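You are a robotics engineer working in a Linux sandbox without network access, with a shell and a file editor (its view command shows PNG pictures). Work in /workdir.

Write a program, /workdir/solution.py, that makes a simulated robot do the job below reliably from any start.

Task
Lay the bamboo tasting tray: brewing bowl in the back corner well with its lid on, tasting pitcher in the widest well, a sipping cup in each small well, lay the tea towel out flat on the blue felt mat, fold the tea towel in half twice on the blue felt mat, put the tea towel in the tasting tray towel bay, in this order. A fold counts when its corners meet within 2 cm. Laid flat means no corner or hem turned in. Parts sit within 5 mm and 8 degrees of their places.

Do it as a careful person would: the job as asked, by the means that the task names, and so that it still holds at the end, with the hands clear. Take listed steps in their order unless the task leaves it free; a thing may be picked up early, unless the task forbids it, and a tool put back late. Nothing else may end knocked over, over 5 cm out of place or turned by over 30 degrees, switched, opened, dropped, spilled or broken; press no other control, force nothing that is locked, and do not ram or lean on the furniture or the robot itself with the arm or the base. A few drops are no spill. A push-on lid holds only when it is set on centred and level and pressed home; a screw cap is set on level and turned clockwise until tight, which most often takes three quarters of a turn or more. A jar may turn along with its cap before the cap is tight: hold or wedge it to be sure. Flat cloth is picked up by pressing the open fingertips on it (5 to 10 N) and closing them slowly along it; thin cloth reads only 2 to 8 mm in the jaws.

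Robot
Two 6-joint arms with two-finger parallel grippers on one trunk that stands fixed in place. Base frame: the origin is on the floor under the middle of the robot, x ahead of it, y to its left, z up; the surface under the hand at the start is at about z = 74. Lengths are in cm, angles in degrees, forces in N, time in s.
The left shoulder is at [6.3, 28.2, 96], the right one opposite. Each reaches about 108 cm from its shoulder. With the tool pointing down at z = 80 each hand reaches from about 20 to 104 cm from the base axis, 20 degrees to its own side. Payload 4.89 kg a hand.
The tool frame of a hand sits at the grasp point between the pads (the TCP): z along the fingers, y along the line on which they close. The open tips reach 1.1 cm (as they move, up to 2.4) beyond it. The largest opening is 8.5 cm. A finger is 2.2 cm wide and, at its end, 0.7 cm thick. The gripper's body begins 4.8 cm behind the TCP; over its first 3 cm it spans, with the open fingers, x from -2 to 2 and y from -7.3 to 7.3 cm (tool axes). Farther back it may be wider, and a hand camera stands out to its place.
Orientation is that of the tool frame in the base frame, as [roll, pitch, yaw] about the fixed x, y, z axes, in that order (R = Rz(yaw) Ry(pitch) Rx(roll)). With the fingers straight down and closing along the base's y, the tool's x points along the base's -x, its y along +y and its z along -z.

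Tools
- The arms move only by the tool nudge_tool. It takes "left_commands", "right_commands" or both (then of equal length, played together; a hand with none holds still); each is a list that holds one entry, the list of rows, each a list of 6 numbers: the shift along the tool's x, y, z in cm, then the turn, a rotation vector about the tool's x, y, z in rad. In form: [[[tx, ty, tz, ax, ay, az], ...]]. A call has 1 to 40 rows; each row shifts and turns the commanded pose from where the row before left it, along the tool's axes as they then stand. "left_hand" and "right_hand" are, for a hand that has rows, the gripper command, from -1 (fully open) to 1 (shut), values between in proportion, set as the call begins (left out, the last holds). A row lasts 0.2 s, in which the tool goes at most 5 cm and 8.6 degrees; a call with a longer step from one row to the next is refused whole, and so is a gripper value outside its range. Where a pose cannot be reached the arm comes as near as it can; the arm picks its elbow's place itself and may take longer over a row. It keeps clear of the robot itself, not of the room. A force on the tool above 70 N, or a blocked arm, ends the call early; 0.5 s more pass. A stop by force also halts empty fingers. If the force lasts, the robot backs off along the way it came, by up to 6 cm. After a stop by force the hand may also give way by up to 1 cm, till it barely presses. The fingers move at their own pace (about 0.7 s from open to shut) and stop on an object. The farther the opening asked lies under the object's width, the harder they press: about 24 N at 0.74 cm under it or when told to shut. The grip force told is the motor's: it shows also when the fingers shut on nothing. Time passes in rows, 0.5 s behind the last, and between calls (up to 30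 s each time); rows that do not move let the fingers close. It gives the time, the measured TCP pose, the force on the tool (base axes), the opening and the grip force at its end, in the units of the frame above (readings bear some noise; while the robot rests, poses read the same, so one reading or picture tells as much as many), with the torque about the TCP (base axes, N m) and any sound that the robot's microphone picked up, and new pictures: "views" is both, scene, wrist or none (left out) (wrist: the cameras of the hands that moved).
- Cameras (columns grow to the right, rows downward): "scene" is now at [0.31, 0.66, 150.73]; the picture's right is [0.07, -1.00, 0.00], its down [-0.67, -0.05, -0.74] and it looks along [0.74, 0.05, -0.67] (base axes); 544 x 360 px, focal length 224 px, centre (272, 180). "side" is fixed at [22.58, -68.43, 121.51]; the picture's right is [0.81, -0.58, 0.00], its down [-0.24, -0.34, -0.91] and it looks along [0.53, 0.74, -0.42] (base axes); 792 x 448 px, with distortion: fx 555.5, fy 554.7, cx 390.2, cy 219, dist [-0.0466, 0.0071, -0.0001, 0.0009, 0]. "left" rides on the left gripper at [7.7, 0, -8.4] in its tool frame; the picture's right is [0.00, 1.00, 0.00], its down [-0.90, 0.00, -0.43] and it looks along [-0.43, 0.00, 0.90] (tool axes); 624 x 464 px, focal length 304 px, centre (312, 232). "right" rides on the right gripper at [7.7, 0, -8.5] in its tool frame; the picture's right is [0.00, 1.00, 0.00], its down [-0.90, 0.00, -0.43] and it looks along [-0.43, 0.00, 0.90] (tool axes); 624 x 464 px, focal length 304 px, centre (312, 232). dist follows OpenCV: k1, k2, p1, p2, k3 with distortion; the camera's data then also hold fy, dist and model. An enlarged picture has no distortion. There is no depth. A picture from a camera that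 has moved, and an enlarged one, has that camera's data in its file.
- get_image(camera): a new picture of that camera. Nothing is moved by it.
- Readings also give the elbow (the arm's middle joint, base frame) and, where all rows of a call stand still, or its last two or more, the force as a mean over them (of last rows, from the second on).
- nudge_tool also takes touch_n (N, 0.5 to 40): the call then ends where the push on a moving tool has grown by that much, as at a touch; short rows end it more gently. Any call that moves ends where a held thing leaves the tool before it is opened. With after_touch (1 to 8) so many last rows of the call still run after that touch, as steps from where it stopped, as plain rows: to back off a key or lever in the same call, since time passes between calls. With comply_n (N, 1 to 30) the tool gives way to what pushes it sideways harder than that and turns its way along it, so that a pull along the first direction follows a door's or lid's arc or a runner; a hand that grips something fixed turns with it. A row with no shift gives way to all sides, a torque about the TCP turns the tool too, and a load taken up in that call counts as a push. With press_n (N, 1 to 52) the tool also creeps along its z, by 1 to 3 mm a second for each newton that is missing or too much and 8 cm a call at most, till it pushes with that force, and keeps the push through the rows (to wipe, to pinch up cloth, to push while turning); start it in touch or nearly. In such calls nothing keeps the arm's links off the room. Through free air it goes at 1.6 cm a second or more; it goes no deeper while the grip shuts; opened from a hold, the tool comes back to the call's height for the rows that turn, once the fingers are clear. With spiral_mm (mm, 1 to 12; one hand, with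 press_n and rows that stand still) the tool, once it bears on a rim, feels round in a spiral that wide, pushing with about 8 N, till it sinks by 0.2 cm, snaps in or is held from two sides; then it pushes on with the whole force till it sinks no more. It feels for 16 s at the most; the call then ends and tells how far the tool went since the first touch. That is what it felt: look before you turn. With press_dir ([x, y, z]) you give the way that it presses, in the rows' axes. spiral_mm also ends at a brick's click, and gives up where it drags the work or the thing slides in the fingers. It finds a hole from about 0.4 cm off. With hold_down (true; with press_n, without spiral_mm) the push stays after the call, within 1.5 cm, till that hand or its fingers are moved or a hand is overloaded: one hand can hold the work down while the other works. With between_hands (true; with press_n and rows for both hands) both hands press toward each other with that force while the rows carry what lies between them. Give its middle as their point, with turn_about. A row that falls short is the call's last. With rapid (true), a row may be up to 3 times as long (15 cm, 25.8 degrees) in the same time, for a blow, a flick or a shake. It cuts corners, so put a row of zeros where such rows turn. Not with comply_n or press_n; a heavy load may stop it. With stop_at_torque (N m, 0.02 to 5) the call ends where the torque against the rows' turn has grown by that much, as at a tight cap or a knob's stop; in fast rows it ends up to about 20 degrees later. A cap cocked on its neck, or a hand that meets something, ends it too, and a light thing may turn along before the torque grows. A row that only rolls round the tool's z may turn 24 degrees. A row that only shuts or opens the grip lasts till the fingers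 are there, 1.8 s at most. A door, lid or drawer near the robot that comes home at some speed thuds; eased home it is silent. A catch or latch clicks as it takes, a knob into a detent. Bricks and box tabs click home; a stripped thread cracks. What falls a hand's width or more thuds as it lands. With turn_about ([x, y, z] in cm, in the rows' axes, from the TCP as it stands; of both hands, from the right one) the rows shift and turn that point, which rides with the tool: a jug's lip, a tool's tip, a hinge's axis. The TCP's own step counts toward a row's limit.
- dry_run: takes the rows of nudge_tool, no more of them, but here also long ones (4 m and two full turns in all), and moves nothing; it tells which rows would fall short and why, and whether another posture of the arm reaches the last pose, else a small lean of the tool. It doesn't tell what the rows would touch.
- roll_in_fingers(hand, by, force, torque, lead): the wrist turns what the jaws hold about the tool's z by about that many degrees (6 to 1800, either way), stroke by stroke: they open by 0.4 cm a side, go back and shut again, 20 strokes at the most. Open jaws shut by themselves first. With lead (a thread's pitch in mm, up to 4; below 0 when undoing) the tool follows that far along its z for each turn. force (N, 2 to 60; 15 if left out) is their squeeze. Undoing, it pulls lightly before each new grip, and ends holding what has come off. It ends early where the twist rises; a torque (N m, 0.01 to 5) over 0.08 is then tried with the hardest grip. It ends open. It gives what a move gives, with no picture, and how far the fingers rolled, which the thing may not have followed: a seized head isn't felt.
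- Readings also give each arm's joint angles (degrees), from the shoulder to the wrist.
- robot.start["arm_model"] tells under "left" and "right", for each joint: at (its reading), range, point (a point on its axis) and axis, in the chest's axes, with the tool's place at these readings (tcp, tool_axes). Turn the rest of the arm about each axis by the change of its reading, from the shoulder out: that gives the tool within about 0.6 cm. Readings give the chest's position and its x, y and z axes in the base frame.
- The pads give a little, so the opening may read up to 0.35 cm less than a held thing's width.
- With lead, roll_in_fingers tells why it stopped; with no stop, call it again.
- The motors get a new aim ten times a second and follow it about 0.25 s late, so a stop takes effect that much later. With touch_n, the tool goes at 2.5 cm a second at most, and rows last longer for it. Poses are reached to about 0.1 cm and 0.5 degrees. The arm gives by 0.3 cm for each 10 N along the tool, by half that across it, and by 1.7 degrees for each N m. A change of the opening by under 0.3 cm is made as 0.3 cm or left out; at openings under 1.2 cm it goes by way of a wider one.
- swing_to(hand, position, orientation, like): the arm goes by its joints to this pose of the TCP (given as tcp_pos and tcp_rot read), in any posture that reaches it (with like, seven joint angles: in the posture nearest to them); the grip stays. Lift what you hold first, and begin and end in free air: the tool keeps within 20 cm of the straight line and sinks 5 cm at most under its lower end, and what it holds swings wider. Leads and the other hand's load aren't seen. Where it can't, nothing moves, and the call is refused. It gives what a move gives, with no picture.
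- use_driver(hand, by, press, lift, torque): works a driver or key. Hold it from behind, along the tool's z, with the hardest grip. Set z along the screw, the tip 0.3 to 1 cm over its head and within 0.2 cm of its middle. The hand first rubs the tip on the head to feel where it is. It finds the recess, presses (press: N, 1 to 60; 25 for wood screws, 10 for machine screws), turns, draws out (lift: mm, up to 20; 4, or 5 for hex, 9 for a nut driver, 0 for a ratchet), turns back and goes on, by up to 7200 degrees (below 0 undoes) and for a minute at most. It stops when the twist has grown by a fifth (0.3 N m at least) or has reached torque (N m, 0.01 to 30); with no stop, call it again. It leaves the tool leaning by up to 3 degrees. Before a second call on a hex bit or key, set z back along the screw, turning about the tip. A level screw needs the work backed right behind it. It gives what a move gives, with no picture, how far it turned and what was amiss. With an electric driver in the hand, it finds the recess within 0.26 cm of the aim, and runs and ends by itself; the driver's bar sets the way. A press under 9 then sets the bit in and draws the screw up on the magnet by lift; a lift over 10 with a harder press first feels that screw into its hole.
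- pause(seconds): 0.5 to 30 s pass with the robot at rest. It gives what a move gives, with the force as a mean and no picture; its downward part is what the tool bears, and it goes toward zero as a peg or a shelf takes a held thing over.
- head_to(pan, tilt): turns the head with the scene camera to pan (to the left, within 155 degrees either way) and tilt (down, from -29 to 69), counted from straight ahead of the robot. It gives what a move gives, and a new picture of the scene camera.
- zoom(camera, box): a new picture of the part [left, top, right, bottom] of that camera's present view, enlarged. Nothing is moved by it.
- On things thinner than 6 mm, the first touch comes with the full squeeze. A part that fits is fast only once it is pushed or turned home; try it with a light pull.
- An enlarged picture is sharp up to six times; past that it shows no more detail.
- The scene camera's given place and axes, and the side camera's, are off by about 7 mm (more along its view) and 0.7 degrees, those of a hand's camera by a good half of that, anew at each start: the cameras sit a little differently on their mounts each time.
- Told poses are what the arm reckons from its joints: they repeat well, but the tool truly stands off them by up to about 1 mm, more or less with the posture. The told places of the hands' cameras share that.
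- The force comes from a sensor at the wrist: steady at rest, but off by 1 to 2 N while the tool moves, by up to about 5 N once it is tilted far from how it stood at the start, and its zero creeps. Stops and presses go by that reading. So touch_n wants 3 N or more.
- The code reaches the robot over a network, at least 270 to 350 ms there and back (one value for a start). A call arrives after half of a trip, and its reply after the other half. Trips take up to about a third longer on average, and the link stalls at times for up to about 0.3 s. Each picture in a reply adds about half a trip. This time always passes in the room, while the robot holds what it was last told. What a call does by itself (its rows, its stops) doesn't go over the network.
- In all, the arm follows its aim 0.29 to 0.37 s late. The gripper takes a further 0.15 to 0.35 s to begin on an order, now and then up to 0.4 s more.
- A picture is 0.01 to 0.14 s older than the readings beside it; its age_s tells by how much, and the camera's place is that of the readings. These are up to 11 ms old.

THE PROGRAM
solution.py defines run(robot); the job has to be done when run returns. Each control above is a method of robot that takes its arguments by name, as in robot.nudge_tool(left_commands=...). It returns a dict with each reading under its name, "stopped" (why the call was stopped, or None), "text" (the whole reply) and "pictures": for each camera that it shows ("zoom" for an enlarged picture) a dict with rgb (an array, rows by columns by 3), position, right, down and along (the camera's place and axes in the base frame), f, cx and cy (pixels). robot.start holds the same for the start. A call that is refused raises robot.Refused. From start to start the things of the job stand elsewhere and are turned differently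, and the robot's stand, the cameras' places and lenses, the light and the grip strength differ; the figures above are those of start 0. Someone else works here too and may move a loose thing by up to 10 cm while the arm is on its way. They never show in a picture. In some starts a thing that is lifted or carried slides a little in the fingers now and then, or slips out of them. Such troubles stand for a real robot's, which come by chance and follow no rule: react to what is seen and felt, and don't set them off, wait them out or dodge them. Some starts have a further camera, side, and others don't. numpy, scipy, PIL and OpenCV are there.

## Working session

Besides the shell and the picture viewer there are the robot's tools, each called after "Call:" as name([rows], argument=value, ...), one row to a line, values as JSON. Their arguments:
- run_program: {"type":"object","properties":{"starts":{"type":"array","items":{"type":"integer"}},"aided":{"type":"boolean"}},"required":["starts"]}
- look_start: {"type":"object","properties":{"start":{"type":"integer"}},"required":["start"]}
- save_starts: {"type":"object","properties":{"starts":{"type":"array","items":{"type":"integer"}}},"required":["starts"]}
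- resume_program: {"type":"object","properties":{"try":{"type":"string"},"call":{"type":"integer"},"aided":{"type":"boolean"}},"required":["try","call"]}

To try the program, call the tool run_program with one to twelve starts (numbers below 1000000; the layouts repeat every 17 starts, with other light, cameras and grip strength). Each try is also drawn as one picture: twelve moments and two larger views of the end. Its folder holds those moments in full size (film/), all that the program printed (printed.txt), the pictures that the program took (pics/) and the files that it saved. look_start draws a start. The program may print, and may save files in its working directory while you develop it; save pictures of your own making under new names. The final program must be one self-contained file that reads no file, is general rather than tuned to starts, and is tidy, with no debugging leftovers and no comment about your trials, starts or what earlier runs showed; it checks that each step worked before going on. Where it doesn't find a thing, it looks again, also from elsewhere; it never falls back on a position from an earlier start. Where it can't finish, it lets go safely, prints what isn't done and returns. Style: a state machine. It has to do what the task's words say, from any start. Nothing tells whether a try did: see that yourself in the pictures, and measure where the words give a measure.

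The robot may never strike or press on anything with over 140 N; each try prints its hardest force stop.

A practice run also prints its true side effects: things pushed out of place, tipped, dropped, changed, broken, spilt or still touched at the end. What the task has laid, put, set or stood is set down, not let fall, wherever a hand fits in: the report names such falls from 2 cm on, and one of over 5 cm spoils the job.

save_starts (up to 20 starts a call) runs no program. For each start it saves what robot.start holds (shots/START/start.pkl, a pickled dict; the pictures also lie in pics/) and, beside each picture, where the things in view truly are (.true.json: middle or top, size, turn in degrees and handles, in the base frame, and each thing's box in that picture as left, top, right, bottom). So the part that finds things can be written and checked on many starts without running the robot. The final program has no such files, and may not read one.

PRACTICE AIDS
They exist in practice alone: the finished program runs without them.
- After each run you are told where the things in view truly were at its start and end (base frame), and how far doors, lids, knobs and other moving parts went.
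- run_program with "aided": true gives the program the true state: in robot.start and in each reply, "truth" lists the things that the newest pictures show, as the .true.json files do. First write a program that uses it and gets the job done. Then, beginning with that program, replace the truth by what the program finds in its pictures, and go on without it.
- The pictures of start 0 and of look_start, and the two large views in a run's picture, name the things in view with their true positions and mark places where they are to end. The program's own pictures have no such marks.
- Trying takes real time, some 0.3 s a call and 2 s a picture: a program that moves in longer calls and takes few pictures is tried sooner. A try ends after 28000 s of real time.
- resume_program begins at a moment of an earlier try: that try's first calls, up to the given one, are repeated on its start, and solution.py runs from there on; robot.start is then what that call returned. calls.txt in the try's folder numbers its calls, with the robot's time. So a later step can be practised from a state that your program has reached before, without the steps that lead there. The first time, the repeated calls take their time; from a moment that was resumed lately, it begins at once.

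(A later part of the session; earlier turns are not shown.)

```bash
cd /workdir && ls && ls src dev tools && wc -l src/*.py dev/*.py
```

```text
__pycache__
dev
out
pics
runs
shots
solution.py
src
start0
tools
dev:
base.py
common.py
data.py
dbg.py
e1.py
e10.py
e11.py
e12.py
e13.py
e14.py
e15.py
e16.py
e17.py
e18.py
e2.py
e3.py
e4.py
e5.py
e6.py
e7.py
e8.py
e9.py
fold1.py
h.py
p6_flip.py
src_030
src_before_port
tw.py
x.py

src:
p0_geometry.py
p1_robot.py
p2_mat.py
p3_tray.py
p4_serve.py
p5_towel.py
p6_cloth.py
p7_fold.py
p8_job.py

tools:
exp.sh
g.sh
gg.sh
mont.py
s.py
show.sh
sub.py
summ.py
   133 src/p0_geometry.py
   269 src/p1_robot.py
    54 src/p2_mat.py
   246 src/p3_tray.py
   111 src/p4_serve.py
   145 src/p5_towel.py
   305 src/p6_cloth.py
   100 src/p7_fold.py
   331 src/p8_job.py
   132 dev/base.py
    32 dev/common.py
    54 dev/data.py
    41 dev/dbg.py
    19 dev/e1.py
    75 dev/e10.py
    18 dev/e11.py
    40 dev/e12.py
    64 dev/e13.py
    41 dev/e14.py
    56 dev/e15.py
    69 dev/e16.py
   114 dev/e17.py
   114 dev/e18.py
    17 dev/e2.py
    34 dev/e3.py
    21 dev/e4.py
    23 dev/e5.py
    46 dev/e6.py
    22 dev/e7.py
    18 dev/e8.py
    19 dev/e9.py
    25 dev/fold1.py
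    51 dev/h.py
   232 dev/p6_flip.py
    26 dev/tw.py
    31 dev/x.py
  3128 total
```

```bash
cd /workdir && cat src/p0*.py src/p1*.py
```

```text
"""Lay the bamboo tasting tray, then spread, fold and stow the tea towel.

Lengths are in cm, angles in degrees, places in the robot's base frame.
"""
from collections import Counter
from dataclasses import dataclass, replace
from functools import cached_property
from itertools import combinations, permutations, product

import cv2
import numpy as np
from scipy import ndimage
from scipy.optimize import least_squares
from scipy.spatial.transform import Rotation

HANDS = ("left", "right")
SIDE = {"left": 1.0, "right": -1.0}
UP = np.array([0.0, 0.0, 1.0])
FINGERS_DOWN = np.diag([-1.0, 1.0, -1.0])
TABLE_Z = 74.0
MAX_OPENING = 8.5
MAT_Z = TABLE_Z + 0.4
# The table top's extent about the middle of the mat, and how far the walls stand off it.
TABLE_FRONT, TABLE_BACK, TABLE_LEFT = -22.5, 32.5, 63.5
WALL_GAP = 1.7

# Colours as hue, spread of the hue and least saturation.
BLUE = (222, 25, 0.25)
BAMBOO = (36, 13, 0.28)
RED = (5, 17, 0.30)


class Trouble(Exception):
    """A step cannot be carried out."""


class Lost(Trouble):
    """The towel is not where it was looked for."""


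# ---------------------------------------------------------------- geometry

def unit(v):
    v = np.asarray(v, float)
    return v / max(np.linalg.norm(v), 1e-9)


def dist(a, b):
    return float(np.linalg.norm(np.asarray(a, float) - b))


def heading(v):
    return float(np.degrees(np.arctan2(v[1], v[0])))


def direction(angle):
    return np.array([np.cos(np.radians(angle)), np.sin(np.radians(angle))])


def wrap(angle, period=360.0):
    return (angle + period / 2) % period - period / 2


def lifted(xy, z):
    """Points of the plane, put at height z."""
    xy = np.asarray(xy, float)[..., :2]
    return np.concatenate([xy, np.broadcast_to(z, xy.shape[:-1])[..., None]], -1)


def turn(axis, angle):
    return Rotation.from_rotvec(unit(axis) * np.radians(angle)).as_matrix()


def tool_down(yaw=0.0, lean=0.0):
    """Fingers down and closing across the heading yaw; a positive lean points them along it."""
    return turn(UP, yaw) @ turn((0, -1, 0), lean) @ FINGERS_DOWN


def tip_reach(opening):
    """How far the fingertips stand beyond the TCP."""
    return 2.4 - 5.7 * (1 - np.sqrt(1 - ((opening / 2 - 0.55) / 5.7) ** 2))


def gripper_points(position, rotation, opening):
    """Points on the outside of the fingers, the gripper's body and the camera."""
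    tip, pad = tip_reach(opening), opening / 2
    profile = [(1.1, pad, tip), (1.1, pad + 0.7, tip), (1.1, pad + 0.9, tip - 1.5), (1.1, pad + 1.3, tip - 3),
               (1.6, pad + 2.8, tip - 4.5), (2.0, pad + 3.1, -4.8), (2.0, pad / 2, -4.8), (10.0, 2.2, -8.0)]
    local = [(x * across, y * side, z) for x, y, z in profile for across in (-1, 0, 1) for side in (-1, 1)
             if x < 5 or across > 0]
    return position + np.array(local) @ rotation.T


def beads(a, b, radius, count):
    """A capsule as rows of x, y, z, radius."""
    return np.column_stack([np.linspace(a, b, count), np.full(count, radius)])


def gap(first, second):
    """The least clearance between two sets of spheres."""
    apart = np.linalg.norm(first[:, None, :3] - second[None, :, :3], axis=-1)
    return float((apart - first[:, None, 3] - second[None, :, 3]).min())


@dataclass
class Rect:
    """A rectangle in the plane; size[0] runs along the heading yaw."""
    centre: np.ndarray
    yaw: float
    size: np.ndarray

    @classmethod
    def around(cls, points):
        """The smallest rectangle round the points, with its yaw within 45 degrees of straight ahead."""
        centre, size, angle = cv2.minAreaRect(np.asarray(points, np.float32))
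        yaw = wrap(angle, 90.0)
        return cls(np.array(centre), yaw, np.array(size if round((angle - yaw) / 90) % 2 == 0 else size[::-1]))

    @property
    def axes(self):
        return np.array([direction(self.yaw), direction(self.yaw + 90)])

    def at(self, *local):
        return self.centre + np.array(local) @ self.axes

    def local(self, points):
        return (np.asarray(points, float)[..., :2] - self.centre) @ self.axes.T

    def outside(self, points):
        """How far the points lie outside the rectangle; negative inside."""
        return (np.abs(self.local(points)) - self.size / 2).max(-1)




# ---------------------------------------------------------------- arms and cameras

class Arm:
    """Closed-form kinematics of one arm, in the elbow-up posture that it starts in."""

    def __init__(self, start, hand):
        model = start["arm_model"][hand]
        point, axis = np.array(model["point"]), np.array(model["axis"])
        self.base = point[0] + start["chest position"]
        self.side = SIDE[hand]
        across = axis[1]

        def in_plane(v):
            return np.linalg.norm(v - across * (v @ across))

        self.upper = in_plane(point[3] - point[1])
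        self.fore = in_plane(point[4] - point[3])
        self.offset = abs((point[5] - point[0]) @ across)
        self.wrist_link = abs((point[6] - point[5]) @ axis[5])
        self.tool_link = abs((model["tcp"] - point[5]) @ axis[6])

    def solve(self, position, rotation):
        """The joints' places for a tool pose, the reach left over and the wrist's roll."""
        wrist = position - self.tool_link * rotation[:, 2]
        flat = (wrist - self.base)[:2]
        swing = np.degrees(np.arcsin(min(1.0, self.offset / np.linalg.norm(flat))))
        ahead = lifted(direction(heading(flat) + self.side * swing), 0.0)
        left = np.cross(UP, ahead)
        link = unit(np.cross(rotation[:, 2], left))
        knuckle = wrist - self.wrist_link * link
        end = knuckle + self.side * self.offset * left
        span = dist(end, self.base)
        along = (span ** 2 + self.upper ** 2 - self.fore ** 2) / (2 * span)
        chord = unit(end - self.base)
        rise = np.sqrt(max(self.upper ** 2 - along ** 2, 0.0))
        return dict(wrist=wrist, knuckle=knuckle, end=end, outward=self.side * left,
                    elbow=self.base + along * chord + rise * np.cross(chord, left),
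                    spare=self.upper + self.fore - span,
                    roll=np.degrees(np.arctan2(rotation[:, 1] @ link, -rotation[:, 0] @ link)))

    def reaches(self, position, rotation):
        joints = self.solve(position, rotation)
        return joints["spare"] > 0.3 and abs(joints["roll"]) < 171

    def blendable(self, position, rotation):
        """A pose as place, yaw and lean, so that blends of two never wind the wrist past its stop."""
        *_, z, w = Rotation.from_matrix(rotation @ FINGERS_DOWN).as_quat()
        ahead = heading(position - self.base) + 10 * self.side
        yaw = ahead + wrap(np.degrees(2 * np.arctan2(z, w)) - ahead)
        lean = Rotation.from_matrix(turn(UP, -yaw) @ rotation @ FINGERS_DOWN).as_rotvec()
        return np.r_[position, np.radians(yaw), lean[:2]]

    @staticmethod
    def unblended(numbers):
        spin = Rotation.from_rotvec(numbers[3] * UP) * Rotation.from_rotvec([*numbers[4:], 0.0])
        return numbers[:3], spin.as_matrix() @ FINGERS_DOWN

    def spheres(self, position, rotation):
        """The forearm, the wrist, the gripper's body and the camera."""
        j = self.solve(position, rotation)
        link = unit(j["wrist"] - j["knuckle"])

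        def on_tool(*local):
            return position + rotation @ local

        return np.vstack([
            beads(j["elbow"], j["elbow"] - 14 * j["outward"], 5.8, 3),
            beads(j["elbow"], j["end"], 4.2, 9),
            beads(j["end"] + 2 * j["outward"], j["knuckle"], 4.2, 5),
            beads(j["knuckle"] - 2 * link, j["wrist"], 4.2, 4),
            beads(j["wrist"] - 2 * rotation[:, 2], on_tool(0, 0, -11), 4.3, 5),
            beads(on_tool(0, -4.5, -6), on_tool(0, 4.5, -6), 2.6, 4),
            beads(on_tool(8, 0, -9.5), on_tool(8, 0, -9.5), 3.0, 1)])


def white_balance(rgb):
    """Gains that make the pale, bright parts of a picture grey."""
    colours = rgb[::4, ::4].reshape(-1, 3) + 1.0
    pale = colours[colours.min(1) > 0.68 * colours.max(1)]
    if len(pale) < 200:
        return np.ones(3)
    pale = pale[pale.sum(1) >= np.percentile(pale.sum(1), 60)]
    return 1 / np.median(pale / pale.mean(1, keepdims=True), 0)


@dataclass
class View:
    """A picture with the pose and the lens of its camera."""
    rgb: np.ndarray
    position: np.ndarray
    axes: np.ndarray
    focal: float
    centre: np.ndarray
    clear: np.ndarray

    @classmethod
    def of(cls, picture, gains):
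        axes = np.column_stack([picture["right"], picture["down"], picture["along"]])
        rgb = (picture["rgb"] * gains / 255).astype(np.float32)
        return cls(rgb, np.array(picture["position"], float), Rotation.from_matrix(axes).as_matrix(),
                   picture["f"], np.array([picture["cx"], picture["cy"]]), np.ones(rgb.shape[:2], np.float32))

    def without(self, points):
        """The same picture with the body that these points span marked as hiding what lies behind it."""
        hull = cv2.convexHull(np.clip(self.project(points), -9999, 9999).astype(np.int32))
        return replace(self, clear=cv2.fillConvexPoly(self.clear.copy(), hull, 0.0))

    def without_fingers(self, position, rotation, opening=MAX_OPENING):
        tip, pad, view = tip_reach(opening), opening / 2, self
        boxes = [((-2.0, 2.0), (-7.6, 7.6), (-6.5, -4.7))]
        for side in (-1, 1):
            boxes.append(((-1.35, 1.35), (side * (pad - 0.2), side * (pad + 1.0)), (-3.5, tip + 0.25)))
            boxes.append(((-1.7, 1.7), (side * (pad - 0.5), side * (pad + 3.3)), (-5.0, tip - 4.1)))
        for box in boxes:
            view = view.without(position + np.array(list(product(*box))) @ rotation.T)
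        return view

    @cached_property
    def hsv(self):
        return cv2.cvtColor(cv2.GaussianBlur(self.rgb, (0, 0), 0.8), cv2.COLOR_RGB2HSV)

    def coloured(self, colour):
        """1 where the picture shows that colour, else 0."""
        hue, spread, saturation = colour
        return ((np.abs(wrap(self.hsv[..., 0] - hue)) < spread) & (self.hsv[..., 1] > saturation)
                & (self.hsv[..., 2] > 0.07)).astype(np.float32)

    def shifted(self, error):
        """The same picture with a mounting error (cm and rad, in the camera's axes) taken out."""
        return replace(self, position=self.position + self.axes @ error[:3],
                       axes=self.axes @ Rotation.from_rotvec(error[3:6]).as_matrix())

    def project(self, points):
        local = (np.asarray(points, float) - self.position) @ self.axes
        return self.centre + self.focal * local[..., :2] / np.maximum(local[..., 2:], 1e-3)

    def rays(self, pixels):
        return lifted((np.asarray(pixels, float) - self.centre) / self.focal, 1.0) @ self.axes.T

    def on_plane(self, pixels, z):
        rays = self.rays(pixels)
        return (self.position + rays * (z - self.position[2]) / rays[..., 2:])[..., :2]

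    def sample(self, image, points, outside=0.0):
        """The values of an image of this view's size at a 2-D array of points."""
        uv = np.clip(self.project(points) - 0.5, -9, 9999).astype(np.float32)
        return cv2.remap(image, uv[..., 0], uv[..., 1], cv2.INTER_LINEAR,
                         borderMode=cv2.BORDER_CONSTANT, borderValue=(outside,) * 3)


class Body:
    """The robot's controls in terms of poses in the base frame. A path is a list of (position, rotation)."""

    def __init__(self, robot):
        self.robot = robot
        self.state = robot.start
        self.arm = {hand: Arm(robot.start, hand) for hand in HANDS}
        self.camera_error = {hand: np.zeros(6) for hand in HANDS}
        self.gains = {name: white_balance(picture["rgb"]) for name, picture in robot.start["pictures"].items()}
        self.walls = np.full(2, np.inf)

    def position(self, hand):
        return np.array(self.state[hand + "_tcp_pos"], float)

    def rotation(self, hand):
        return Rotation.from_euler("xyz", self.state[hand + "_tcp_rot"], degrees=True).as_matrix()

    def pose(self, hand):
        return self.position(hand), self.rotation(hand)

    def opening(self, hand):
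        return self.state[hand + "_grip_width"]

    def squeeze(self, hand):
        return self.state[hand + "_finger_force"]

    def force(self, hand):
        return np.array(self.state.get(hand + "_mean force", self.state[hand + "_ft_force"]), float)

    def look(self, hand):
        picture = self.robot.get_image(camera=hand)["pictures"][hand]
        view = View.of(picture, self.gains[hand]).shifted(self.camera_error[hand])
        return view.without_fingers(*self.pose(hand), self.opening(hand))

    def room(self, poses):
        """The least clearance of the arms from the walls and from each other; negative if out of reach."""
        if not all(self.arm[hand].reaches(*pose) for hand, pose in poses.items()):
            return -9.0
        balls = {hand: self.arm[hand].spheres(*poses.get(hand, self.pose(hand))) for hand in HANDS}
        return min(gap(*balls.values()), *((self.walls - balls[hand][:, :2] - balls[hand][:, 3:]).min()
                                           for hand in poses))

    def steps(self, paths, step=4.5, start=None):
        """The poses, row by row, that take the hands along their paths in step with each other."""
        now = {hand: self.arm[hand].blendable(*(start[hand] if start else self.pose(hand))) for hand in paths}
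        steps = []
        for goals in zip(*paths.values()):
            ends = {hand: self.arm[hand].blendable(*goal) for hand, goal in zip(paths, goals)}
            legs = [ends[hand] - now[hand] for hand in paths]
            count = max(max(np.linalg.norm(leg[:3]) / step, (abs(leg[3]) + np.linalg.norm(leg[4:])) / 0.148)
                        for leg in legs)
            for share in np.linspace(0, 1, int(count) + 2)[1:]:
                steps.append({hand: Arm.unblended(now[hand] + share * leg) for hand, leg in zip(paths, legs)})
            now = ends
        return steps

    def is_free(self, paths, start=None):
        return all(self.room(poses) > 0.3 for poses in self.steps(paths, start=start))

    def move(self, paths, step=4.5, opening=None, settle=0, **options):
        """Follow the paths; gives the reason if the hands did not get to their ends."""
        rows = {hand: [] for hand in paths}
        last = {hand: self.pose(hand) for hand in paths}
        for poses in self.steps(paths, step):
            for hand, (position, rotation) in poses.items():
                before, axes = last[hand]
                rows[hand].append([*((position - before) @ axes).tolist(),
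                                   *Rotation.from_matrix(axes.T @ rotation).as_rotvec().tolist()])
            last = poses
        rows = {hand: part + [[0.0] * 6] * settle for hand, part in rows.items()}
        for first in range(0, len(next(iter(rows.values()))), 40):
            call = {hand + "_commands": [part[first:first + 40]] for hand, part in rows.items()}
            if opening is not None and first == 0:
                call.update({hand + "_hand": float(1 - 2 * opening / MAX_OPENING) for hand in rows})
            self.state = self.robot.nudge_tool(**call, **options)
            if self.state["stopped"]:
                return self.state["stopped"]
        if "press_n" not in options and any(
                dist(self.position(hand), position) > 1.0 or np.trace(self.rotation(hand).T @ rotation) < 2.99
                for hand, (position, rotation) in last.items()):
            return "the arm fell short"
        return None

    def go(self, paths, **options):
        """A move through free air, which has to be possible and to arrive."""
        if not self.is_free(paths):
            raise Trouble("no free way for the arm")
        reason = self.move(paths, **options)
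        if reason:
            raise Trouble(reason)

    def travel(self, hand, pose, **options):
        """Go to a pose above the table, by way of open space where the straight way is not free."""
        here, base = self.pose(hand), self.arm[hand].base
        z = max(here[0][2], pose[0][2], TABLE_Z + 20)
        ways = [[pose]]
        for hub in (lifted(base[:2] + 72 * unit((pose[0] - base)[:2]), z), np.array([68.0, 24.0 * SIDE[hand], z])):
            ways += [[(hub, here[1]), (hub, pose[1]), pose], [(hub, tool_down()), (hub, pose[1]), pose]]
        self.go({hand: next((way for way in ways if self.is_free({hand: way})), ways[0])}, **options)

    def travel_both(self, poses, **options):
        """Both hands go to poses above the table: together if they can, else one makes way for the other."""
        if self.is_free({hand: [pose] for hand, pose in poses.items()}):
            return self.go({hand: [pose] for hand, pose in poses.items()}, **options)
        for hand in sorted(HANDS, key=lambda hand: -SIDE[hand] * self.position(hand)[1]):
            self.travel(hand, (np.array([64.0, 40.0 * SIDE[hand], TABLE_Z + 28]), tool_down()), **options)
        for hand, pose in poses.items():
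            self.travel(hand, pose, **options)

    def hold(self, hands, rows=1, **options):
        """Rows that stand still, for working the fingers or pressing."""
        return self.move({hand: [] for hand in hands}, settle=rows, **options)

    def shift(self, hands, by, **options):
        return self.move({hand: [(self.position(hand) + by, self.rotation(hand))] for hand in hands}, **options)
```

```bash
cd /workdir && cat src/p5*.py src/p6*.py
```

```text
# ---------------------------------------------------------------- seeing the towel

TOWEL_SIZE = np.array([27.4, 29.6])
CLOTH_Z = MAT_Z + 0.15


@dataclass
class Corner:
    """A tip of the towel's outline, the two ways along the outline, and how likely it is a free corner."""
    point: np.ndarray
    onward: np.ndarray
    back: np.ndarray
    bluntness: float
    score: float
    index: int


def outward(onward):
    """The normal that points out of an anticlockwise outline."""
    return np.array([onward[1], -onward[0]])


def red_blot(patch, views, z, near):
    """The towel-coloured stretch of the patch that lies nearest to a place, and where each view is clear."""
    clear = np.array([patch.seen(view, view.clear, z) > 0.99 for view in views])
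    red = np.array([patch.seen(view, view.coloured(RED), z) > 0.5 for view in views])
    mask = ndimage.binary_closing((red | ~clear).all(0) & clear.any(0), iterations=2)
    labels, count = ndimage.label(ndimage.binary_opening(ndimage.binary_fill_holes(mask), iterations=2))
    blots = [blot for blot in (labels == k + 1 for k in range(count)) if blot.sum() * patch.step ** 2 > 80]
    if not blots:
        raise Lost("the towel is not to be seen")
    return min(blots, key=lambda blot: dist(patch.points[blot].mean(0), near)), clear


class Towel:
    """The towel's anticlockwise outline, from pictures taken from above."""
    STEP = 0.25

    def __init__(self, views, near, z=CLOTH_Z):
        self.patch = patch = Patch(near, 36.0, 0.12)
        self.mask, clear = red_blot(patch, views, z, near)
        self.area = self.mask.sum() * patch.step ** 2
        self.centre = patch.points[self.mask].mean(0)
        unseen = ~ndimage.binary_erosion(clear.any(0))
        self.whole = (ndimage.binary_dilation(self.mask, iterations=4) & unseen).sum() < 30
        inner = ndimage.binary_erosion(self.mask, iterations=3)
        self.shades = [np.where(seen & inner, np.log(patch.seen(view, view.rgb, z).mean(-1) + 0.02), np.nan)
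                       for view, seen in zip(views, clear)]
        contours, _ = cv2.findContours(self.mask.T.astype(np.uint8), cv2.RETR_EXTERNAL, cv2.CHAIN_APPROX_NONE)
        loop = ndimage.gaussian_filter1d(patch.place(max(contours, key=len)[:, 0]), 1.5, axis=0, mode="wrap")
        if cv2.contourArea(loop.astype(np.float32), oriented=True) < 0:
            loop = loop[::-1]
        way = np.r_[0, np.cumsum(np.linalg.norm(np.roll(loop, -1, 0) - loop, axis=1))]
        self.outline = np.column_stack([np.interp(np.arange(0, way[-1], self.STEP), way[:-1], part, period=way[-1])
                                        for part in loop.T])
        self.box = Rect.around(self.outline)

    def rim(self, point, normal):
        """The point, moved along the normal onto the outline close to it; None if there is none."""
        offsets = self.outline - point
        beyond = offsets @ normal
        close = (np.abs(offsets @ outward(normal)) < 1.1) & (np.abs(beyond) < 3.5)
        return point + np.percentile(beyond[close], 80) * normal if close.any() else None

    @cached_property
    def corners(self):
        """The outline's tips."""
        points = self.outline @ (1, 1j)
        bend = np.angle((np.roll(points, -8) - points) / (points - np.roll(points, 8)), deg=True)
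        tips = np.nonzero((bend > 30) & (bend == ndimage.maximum_filter1d(bend, 17, mode="wrap")))[0]
        return [self.corner(tip) for tip in tips]

    def corner(self, index):
        """Judge a tip: a free corner is square, sharp, straight and evenly lit."""
        points = np.roll(self.outline @ (1, 1j), -index)
        arms, middles, wobble = [], [], 0.0
        for arm in (points[3:20], points[-3:-20:-1]):
            along = np.polyfit(np.arange(len(arm)), arm, 1)[0]
            arms.append(along / abs(along))
            middles.append(arm.mean())
            wobble += ((arm - arm.mean()) / arms[-1]).imag.std()
        angle = np.angle(arms[1] / arms[0], deg=True) % 360
        meet = middles[0] + arms[0] * ((middles[1] - middles[0]) / arms[1]).imag / (arms[0] / arms[1]).imag
        blunt = abs(meet - points[0])
        point, onward, back = (np.array([v.real, v.imag]) for v in (meet if blunt < 0.6 else points[0], *arms))
        close = np.linalg.norm(self.patch.points - point, axis=-1) < 5
        shades = [shade[close & np.isfinite(shade)] for shade in self.shades]
        uneven = max([np.ptp(np.percentile(shade, (2, 98))) for shade in shades if len(shade) > 20], default=1.0)
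        score = np.exp(-((angle - 90) / 25) ** 2 - (wobble / 0.3) ** 2 - (blunt / 1.2) ** 2 - (uneven / 0.5) ** 2)
        return Corner(point, onward, back, blunt, score, index)

    def hems(self):
        """Pairs of tips in anticlockwise order, each with the likelihood that they are the ends of one hem."""
        pairs = []
        for first, second in permutations(self.corners, 2):
            span = dist(first.point, second.point)
            way = (second.index - first.index) % len(self.outline) * self.STEP
            if 11 < span < TOWEL_SIZE[1] + 1.5 and way < len(self.outline) * self.STEP / 2:
                shape = (max(TOWEL_SIZE[0] - span, 0) / 9) ** 2 + ((way - span) / 6) ** 2
                pairs.append(((first.score + 0.08) * (second.score + 0.08) * np.exp(-shape), first, second))
        return sorted(pairs, key=lambda pair: -pair[0])

    @cached_property
    def quad(self):
        """The outline's points that lie farthest into the corners of its box, anticlockwise from the far right."""
        return np.array([self.outline[np.argmax(self.box.local(self.outline) @ signs)]
                         for signs in ((1, -1), (1, 1), (-1, 1), (-1, -1))])

    def is_flat(self):
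        """Whether it shows its whole area and four sharp corners."""
        ends = [min(self.corners, key=lambda corner: dist(corner.point, point)) for point in self.quad]
        return self.area > 0.95 * TOWEL_SIZE.prod() and max(corner.bluntness for corner in ends) < 1.2

    def is_folded(self, size):
        """Whether it fills a rectangle of that size: layers that are out of line make it larger and ragged."""
        excess = self.box.size - size
        return excess.max() < 1.3 and excess.min() > -5.5 and self.area > 0.87 * self.box.size.prod()

    def near_corners(self):
        """The two corners of the end that points to the robot."""
        end = self.outline[self.outline[:, 0] < self.outline[:, 0].min() + 6]
        return {hand: end[np.argmax(SIDE[hand] * end[:, 1] - end[:, 0])] for hand in HANDS}

    def flank(self, hand, x):
        """Where the line of the towel's left or right side crosses that x."""
        start = max(self.outline[:, 0].min() + 2, x + 3)
        slices = [self.outline[np.argsort(np.abs(self.outline[:, 0] - at))[:6]] for at in start + np.arange(7)]
        points = np.array([part[np.argmax(SIDE[hand] * part[:, 1])] for part in slices])
        return np.polyval(np.polyfit(*points.T, 1), x)

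    def extent(self, y):
        """The least and the greatest x of the outline at that y."""
        xs = self.outline[np.abs(self.outline[:, 1] - y) < max(1.1, np.abs(self.outline[:, 1] - y).min() + 0.1), 0]
        return xs.min(), xs.max()

    def has_moved(self, view, point):
        """Whether a newer picture shows the outline near a point elsewhere."""
        patch = self.patch
        band = ndimage.binary_dilation(self.mask, iterations=20) & ~ndimage.binary_erosion(self.mask, iterations=4)
        where = ~band & (np.linalg.norm(patch.points - point, axis=-1) < 7) & (patch.seen(view, view.clear, CLOTH_Z) > 0.99)
        red = patch.seen(view, view.coloured(RED), CLOTH_Z) > 0.5
        return any(part.sum() > 300 and (red != self.mask)[part].mean() > 0.3
                   for part in (where & self.mask, where & ~self.mask))


# ---------------------------------------------------------------- handling the towel

PINCH_FORCE = 7.0
# A pinch from above creases the cloth and catches only its top layer. Where that matters, the towel is brought
# to stand out over the table's edge, and the fingers clamp it flat from the side.
CLAMP_LEAN, CLAMP_MARGIN, LEAST_OVERHANG = -75.0, 2.3, 2.3
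FACING_TURNS = {"left": 180, "right": 0}
FACING_SPLAYS = {"left": 12, "right": 12}


def by_tips(tips, rotation, opening=0.0):
    """The tool's pose that puts the fingertips at a point."""
    return tips - tip_reach(opening) * rotation[:, 2], rotation


def as_paths(stations):
    """A list of poses for each hand, from a list of stations that each give all hands' poses."""
    return {hand: [station[hand] for station in stations] for hand in stations[0]}


def all_raised(poses, by):
    return {hand: raised(pose, by) for hand, pose in poses.items()}


@dataclass
class Pinch:
    """Where a hand takes the cloth: the middle between the open fingertips, and the tool's pose."""
    point: np.ndarray
    pose: tuple
    opening: float


class Cloth:
    """Looking at the towel, taking hold of it, carrying it and letting go of it."""

    def __init__(self, body, mat):
        self.body, self.mat = body, mat
        self.edge = mat.centre[0] + TABLE_FRONT

    def tips(self, hand):
        position, rotation = self.body.pose(hand)
        return position + tip_reach(self.body.opening(hand)) * rotation[:, 2]

    def reaching(self, hand, tips, rotation):
        """The pose with shut fingertips at a point, leaning away from the arm's base as far as it has to."""
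        arm = self.body.arm[hand]
        axis = np.cross(lifted(tips - arm.base, 0.0), UP)
        poses = (by_tips(tips, turn(axis, lean) @ rotation) for lean in range(0, 50, 2))
        return next((pose for pose in poses if arm.solve(*pose)["spare"] > 1.2), by_tips(tips, rotation))

    def abreast(self, middle, z, span, turns, line=90.0, lean=0.0, splays=None):
        """Both hands at a height over the mat, on a line of that heading from the right hand to the left one.

        They close across the line, lean about it, and splay apart along it to leave room for the wrists.
        """
        along, splays = direction(line), splays or dict.fromkeys(HANDS, 2 * max(14.5 - span, 0.0))
        return {hand: self.reaching(hand, lifted(middle + SIDE[hand] * span / 2 * along, MAT_Z + z),
                                    turn(lifted(along, 0.0), lean) @ tool_down(line + turns[hand], splays[hand]))
                for hand in HANDS}

    def facing(self, points, z, lean):
        """Both hands with their fingertips over these points, closing forward and back."""
        left, right = (points[hand] for hand in HANDS)
        return self.abreast((left + right) / 2, z, dist(left, right), FACING_TURNS, heading(left - right), lean,
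                            FACING_SPLAYS)

    def views_from(self, middle, z, lean=0.0):
        self.body.travel_both(self.abreast(middle, z, 22.0, FACING_TURNS, lean=lean), opening=MAX_OPENING, settle=1)
        return {hand: self.body.look(hand) for hand in HANDS}

    def look(self, near):
        """The towel as both hands see it from either side of a place."""
        views = self.views_from(np.array([min(near[0], self.mat.centre[0]) - 2, near[1]]), 26.6)
        return Towel(list(views.values()), near)

    # ---- pinching

    def pinch(self, hand, point, yaw, opening):
        """Open fingertips on the cloth, closing across the heading yaw, as upright as may be; None if out of reach."""
        arm, z = self.body.arm[hand], MAT_Z if self.mat.outside(point) < 1 else TABLE_Z
        for lean in sorted(range(-36, 37, 2), key=abs):
            rotation = tool_down(yaw, lean)
            pose = by_tips(lifted(point, z + 1.1 * abs(rotation[2, 0])), rotation, opening)
            if all(arm.reaches(*raised(pose, by)) for by in (-0.5, 5.0)) and arm.solve(*pose)["spare"] > 0.7:
                return Pinch(point, pose, opening)
        return None

    def pinch_on_rim(self, hand, towel, point, normal, yaw, opening, inset):
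        rim = towel.rim(point, normal)
        return None if rim is None else self.pinch(hand, rim - inset * normal, yaw, opening)

    def take(self, towel, pinches):
        """See that the cloth still lies there, press the open fingertips on it and close them along it."""
        body, hands = self.body, list(pinches)
        if None in pinches.values():
            raise Trouble("the towel is out of reach")
        body.travel_both({hand: raised(pinch.pose, 5.0) for hand, pinch in pinches.items()},
                         opening=pinches[hands[0]].opening)
        if any(towel.has_moved(body.look(hand), pinch.point) for hand, pinch in pinches.items()):
            raise Trouble("the towel is no longer where it was")
        body.move({hand: [raised(pinch.pose, 0.5)] for hand, pinch in pinches.items()}, step=0.5, touch_n=4)
        for _ in range(3):
            body.hold(hands, rows=4, press_n=PINCH_FORCE)
            if all(body.force(hand)[2] > PINCH_FORCE / 2 for hand in hands):
                break
        body.hold(hands, rows=2, opening=0.0, press_n=PINCH_FORCE)
        body.shift(hands, 0.6 * UP, step=0.4)
        for hand in hands:
            if self.holds(hand) and body.squeeze(hand) < 12:
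                body.hold([hand], opening=body.opening(hand) + 0.35)
                body.hold([hand], rows=2, opening=0.0)
        if not all(self.holds(hand) for hand in hands):
            raise Trouble("the fingers did not catch the towel")

    # ---- clamping at the table's edge

    def lanes(self, towel):
        """The y at which each hand is to take the towel's near end."""
        return {hand: towel.flank(hand, self.edge - 1) - SIDE[hand] * CLAMP_MARGIN for hand in HANDS}

    def overhangs(self, towel):
        """How far the towel stands out over the edge in each lane; where it droops, a look from the front tells."""
        lanes = self.lanes(towel)
        overhangs = {hand: self.edge - towel.extent(y)[0] for hand, y in lanes.items()}
        if max(overhangs.values()) > 0:
            views = self.views_from(np.array([self.edge - 16, np.mean(list(lanes.values()))]), 22.0, -25.0)
            for hand, view in views.items():
                patch = Patch((self.edge - 6, lanes[hand]), (6.0, 0.5), 0.1)
                red = patch.seen(view, view.coloured(RED), TABLE_Z).mean(1).sum() * patch.step
                overhangs[hand] = red if red > 0.2 else min(overhangs[hand], 0.0)
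        return overhangs

    def clamp(self, towel, overhangs, layers):
        """Bring the lower fingers up under the overhanging end, and shut them on so many layers."""
        body, lanes = self.body, self.lanes(towel)
        depth = np.clip(max(overhangs.values()) + 0.2, 3.5, 7.0)
        opening = min(depth + 2.5, MAX_OPENING)

        def lower_tips(x, z, lean=CLAMP_LEAN):
            points = {hand: np.array([self.edge + x, y]) for hand, y in lanes.items()}
            poses = {}
            for hand, (position, rotation) in self.facing(points, TABLE_Z - MAT_Z + z, lean).items():
                upward = rotation[:, 1] * np.sign(rotation[2, 1])
                middle = position + tip_reach(0.0) * rotation[:, 2] + opening / 2 * upward
                poses[hand] = by_tips(middle, rotation, opening)
            return poses

        body.travel_both(lower_tips(-4.6, 10.0, CLAMP_LEAN / 2), opening=opening)
        body.go(as_paths([lower_tips(-4.8, 0.0), lower_tips(-3.8, -depth)]), step=3.0)
        body.move(as_paths([lower_tips(-0.55, -depth), lower_tips(-0.55, 0.9)]), step=1.0, touch_n=8)
        body.hold(HANDS, rows=2, opening=0.0)
        if min(body.opening(hand) for hand in HANDS) < 0.07 * layers:
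            self.release(HANDS, opening)
            raise Trouble("the fingers did not catch all layers")

    def held_at(self, x, z, lean):
        """Both hands at that distance from the table's edge, each straight ahead of where it is."""
        return self.facing({hand: np.array([self.edge + x, self.tips(hand)[1]]) for hand in HANDS}, z, lean)

    # ---- holding

    def span(self):
        return dist(self.tips("left")[:2], self.tips("right")[:2])

    def holds(self, hand):
        return 0.05 < self.body.opening(hand) < 2.5 and self.body.squeeze(hand) > 1.5

    def carry(self, stations, step=2.2, settle=1):
        self.body.go(as_paths(stations), step=step, settle=settle)
        if not all(self.holds(hand) for hand in stations[0]):
            raise Trouble("the towel has left the fingers")

    def release(self, hands, opening):
        """Open the fingers and draw them off the cloth: backward where they lie flat, else along themselves."""
        body, paths = self.body, {}
        body.hold(hands, rows=2, opening=opening)
        for hand in hands:
            position, rotation = body.pose(hand)
            back = -rotation[:, 2]
            ways = [(3, 0), (3, 5)]
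            if back[2] < 0.7:
                back, ways = np.array([-1.0, 0.0, 0.0]), [(4.4, 0.5), (5.4, 3), (5.4, 9)]
            paths[hand] = [(position + far * back + high * UP, rotation) for far, high in ways]
        body.move(paths, step=1.2)

    def put_down(self):
        """Lay a hanging towel on the mat, however it is held, and let go of it."""
        body = self.body
        holding = [hand for hand in HANDS if self.holds(hand)]
        height = max([self.tips(hand)[2] - MAT_Z for hand in holding], default=0.0)
        if height > 5:
            between = (self.tips("left") - self.tips("right"))[:2]
            line = heading(between)
            turns = {hand: 180 * (body.rotation(hand)[:2, 0] @ between > 0) for hand in HANDS}
            paths = as_paths([self.abreast(self.mat.centre + (x, 0), z, np.linalg.norm(between), turns, line)
                              for x, z in ((height / 4, height), (-height / 4, 2.0))])
            if len(holding) == 1 and np.linalg.norm(between) > 32 or not body.is_free(paths):
                paths = {hand: [by_tips(lifted(self.mat.centre + (x, 0), MAT_Z + z), body.rotation(hand))
                                for x, z in ((0, height), (-height / 4, 3.0))] for hand in holding[:1]}
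            body.move(paths, step=2.2)
        if holding:
            self.release(HANDS if height < 5 else holding, 4.0)


# ---------------------------------------------------------------- spreading the towel

HEM_OPENING, HEM_INSET, HEM_MARGIN = 3.6, 0.8, 1.6
HANG_HEIGHT, HEM_OVERHANG = 31.0, 4.2
# Turning the towel over leaves its creases standing up, so a hem is rather taken the other way round.
FLIP_WORTH = 0.25


@dataclass
class Lift:
    """How to lift the towel: each hand's pinch, its turn against the hem, and the hand with the better corner."""
    pinches: dict
    turns: dict
    near: str

    @property
    def line(self):
        return 90 + 90 * SIDE[self.near]


class Spreading(Cloth):
    """The towel is opened out along the table's edge, then taken by the hem that hangs over and laid on the mat."""

    def lift_stations(self, lift):
        left, right = (lift.pinches[hand].point for hand in HANDS)
        middle, span, line = (left + right) / 2, dist(left, right) - 0.5, heading(left - right)
        return [self.abreast(middle + share * (self.mat.centre - middle), 6 + (HANG_HEIGHT - 6) * share, span,
                             lift.turns, line + share * wrap(90 - line)) for share in np.linspace(0, 1, 5)]

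    def draw_stations(self, lift, span):
        """The hanging towel turns, touches down and is drawn out along the edge."""
        centre = np.array([self.edge - HEM_OVERHANG + HEM_MARGIN + span / 2, self.mat.centre[1] - 5])
        back, splays = direction(lift.line - 90), {hand: (1.5 if hand == lift.near else 0.8) * max(30 - span, 0)
                                                   for hand in HANDS}
        return ([self.abreast(self.mat.centre + share * (centre + 20 * back - self.mat.centre), HANG_HEIGHT, span,
                              lift.turns, 90 + share * (lift.line - 90), splays=splays) for share in (1 / 3, 2 / 3, 1)]
                + [self.abreast(centre + far * back, z, span, lift.turns, lift.line, splays=splays)
                   for far, z in ((16, 23), (-10.5, 5), (-14.2, 1.4))])

    def plan_lift(self, towel):
        """The best way to lift the towel by the two ends of a hem; None if there is none."""
        most, best = 0.0, None
        for merit, first, second in towel.hems():
            ends = [(first, first.onward, outward(first.onward)), (second, second.back, -outward(second.back))]
            for flipped, halves, near in product((False, True), product((0, 180), repeat=2), HANDS):
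                taken = dict(zip(HANDS, ends[::-1] if flipped else ends))
                worth = (merit * (FLIP_WORTH if flipped else 1.0) * 0.97 ** (sum(halves) / 180)
                         * (0.5 if taken[near][0].score < max(first.score, second.score) else 1.0))
                if worth <= most:
                    continue
                pinches = {hand: self.pinch_on_rim(hand, towel, corner.point + HEM_MARGIN * along, normal,
                                                   heading(along) + half, HEM_OPENING, HEM_INSET)
                           for (hand, (corner, along, normal)), half in zip(taken.items(), halves)}
                if None in pinches.values():
                    continue
                lift = Lift(pinches, {"left": 180 + halves[0], "right": halves[1]}, near)
                poses = {hand: pinch.pose for hand, pinch in pinches.items()}
                span = max(dist(first.point, second.point) - 2 * HEM_MARGIN, 18.0)
                stations = [poses, *self.lift_stations(lift), *self.draw_stations(lift, span)]
                if self.body.is_free(as_paths(stations), start=all_raised(poses, 5)):
                    most, best = worth, lift
        return best

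    def pull(self):
        """How hard the towel draws the hands together."""
        self.body.hold(HANDS, rows=3)
        return (self.body.force("right") - self.body.force("left"))[1] / 2

    def stretch(self, turns):
        """Part the hands till the hem between them is just taut; gives their distance."""
        span, slack = self.span(), self.pull()
        while span < 31:
            span += 1.0
            self.carry([self.abreast(self.mat.centre, HANG_HEIGHT, span, turns)], step=0.4, settle=0)
            pull = self.pull() - slack
            if pull > 0.9:
                return span - pull / 2.2
        return span

    def open_out(self, towel, lift):
        """Lift the towel by two corners, let it hang and draw it out with one side over the table's edge."""
        self.take(towel, lift.pinches)
        self.carry(self.lift_stations(lift), step=2.5)
        self.carry(self.draw_stations(lift, self.stretch(lift.turns)))
        self.release(HANDS, 5.5)

    def lay_flat(self, towel, overhangs):
        """Clamp the overhanging hem, let the towel hang and draw it out over the mat from the far side."""
        self.clamp(towel, overhangs, 1)
        span, bite = self.span(), np.mean(list(overhangs.values())) - 1.0
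        line = 90 - np.degrees((overhangs["left"] - overhangs["right"]) / span)

        def over_mat(x, z, lean):
            return self.abreast(self.mat.centre + (x, 0), z - bite, span, FACING_TURNS, line, lean, FACING_SPLAYS)

        self.carry([self.held_at(2, 5, -70), self.held_at(6, 18, -30), over_mat(-4, 33, 0), over_mat(17, 33, 0)],
                   step=2.5)
        self.carry([over_mat(19, 29.5, 0), over_mat(15, 23.5, -5), over_mat(bite - 10.5, bite + 5.5, -45),
                    over_mat(bite - 15.2, bite + 1.9, -62)], step=2.0)
        self.release(HANDS, 1.5)
```

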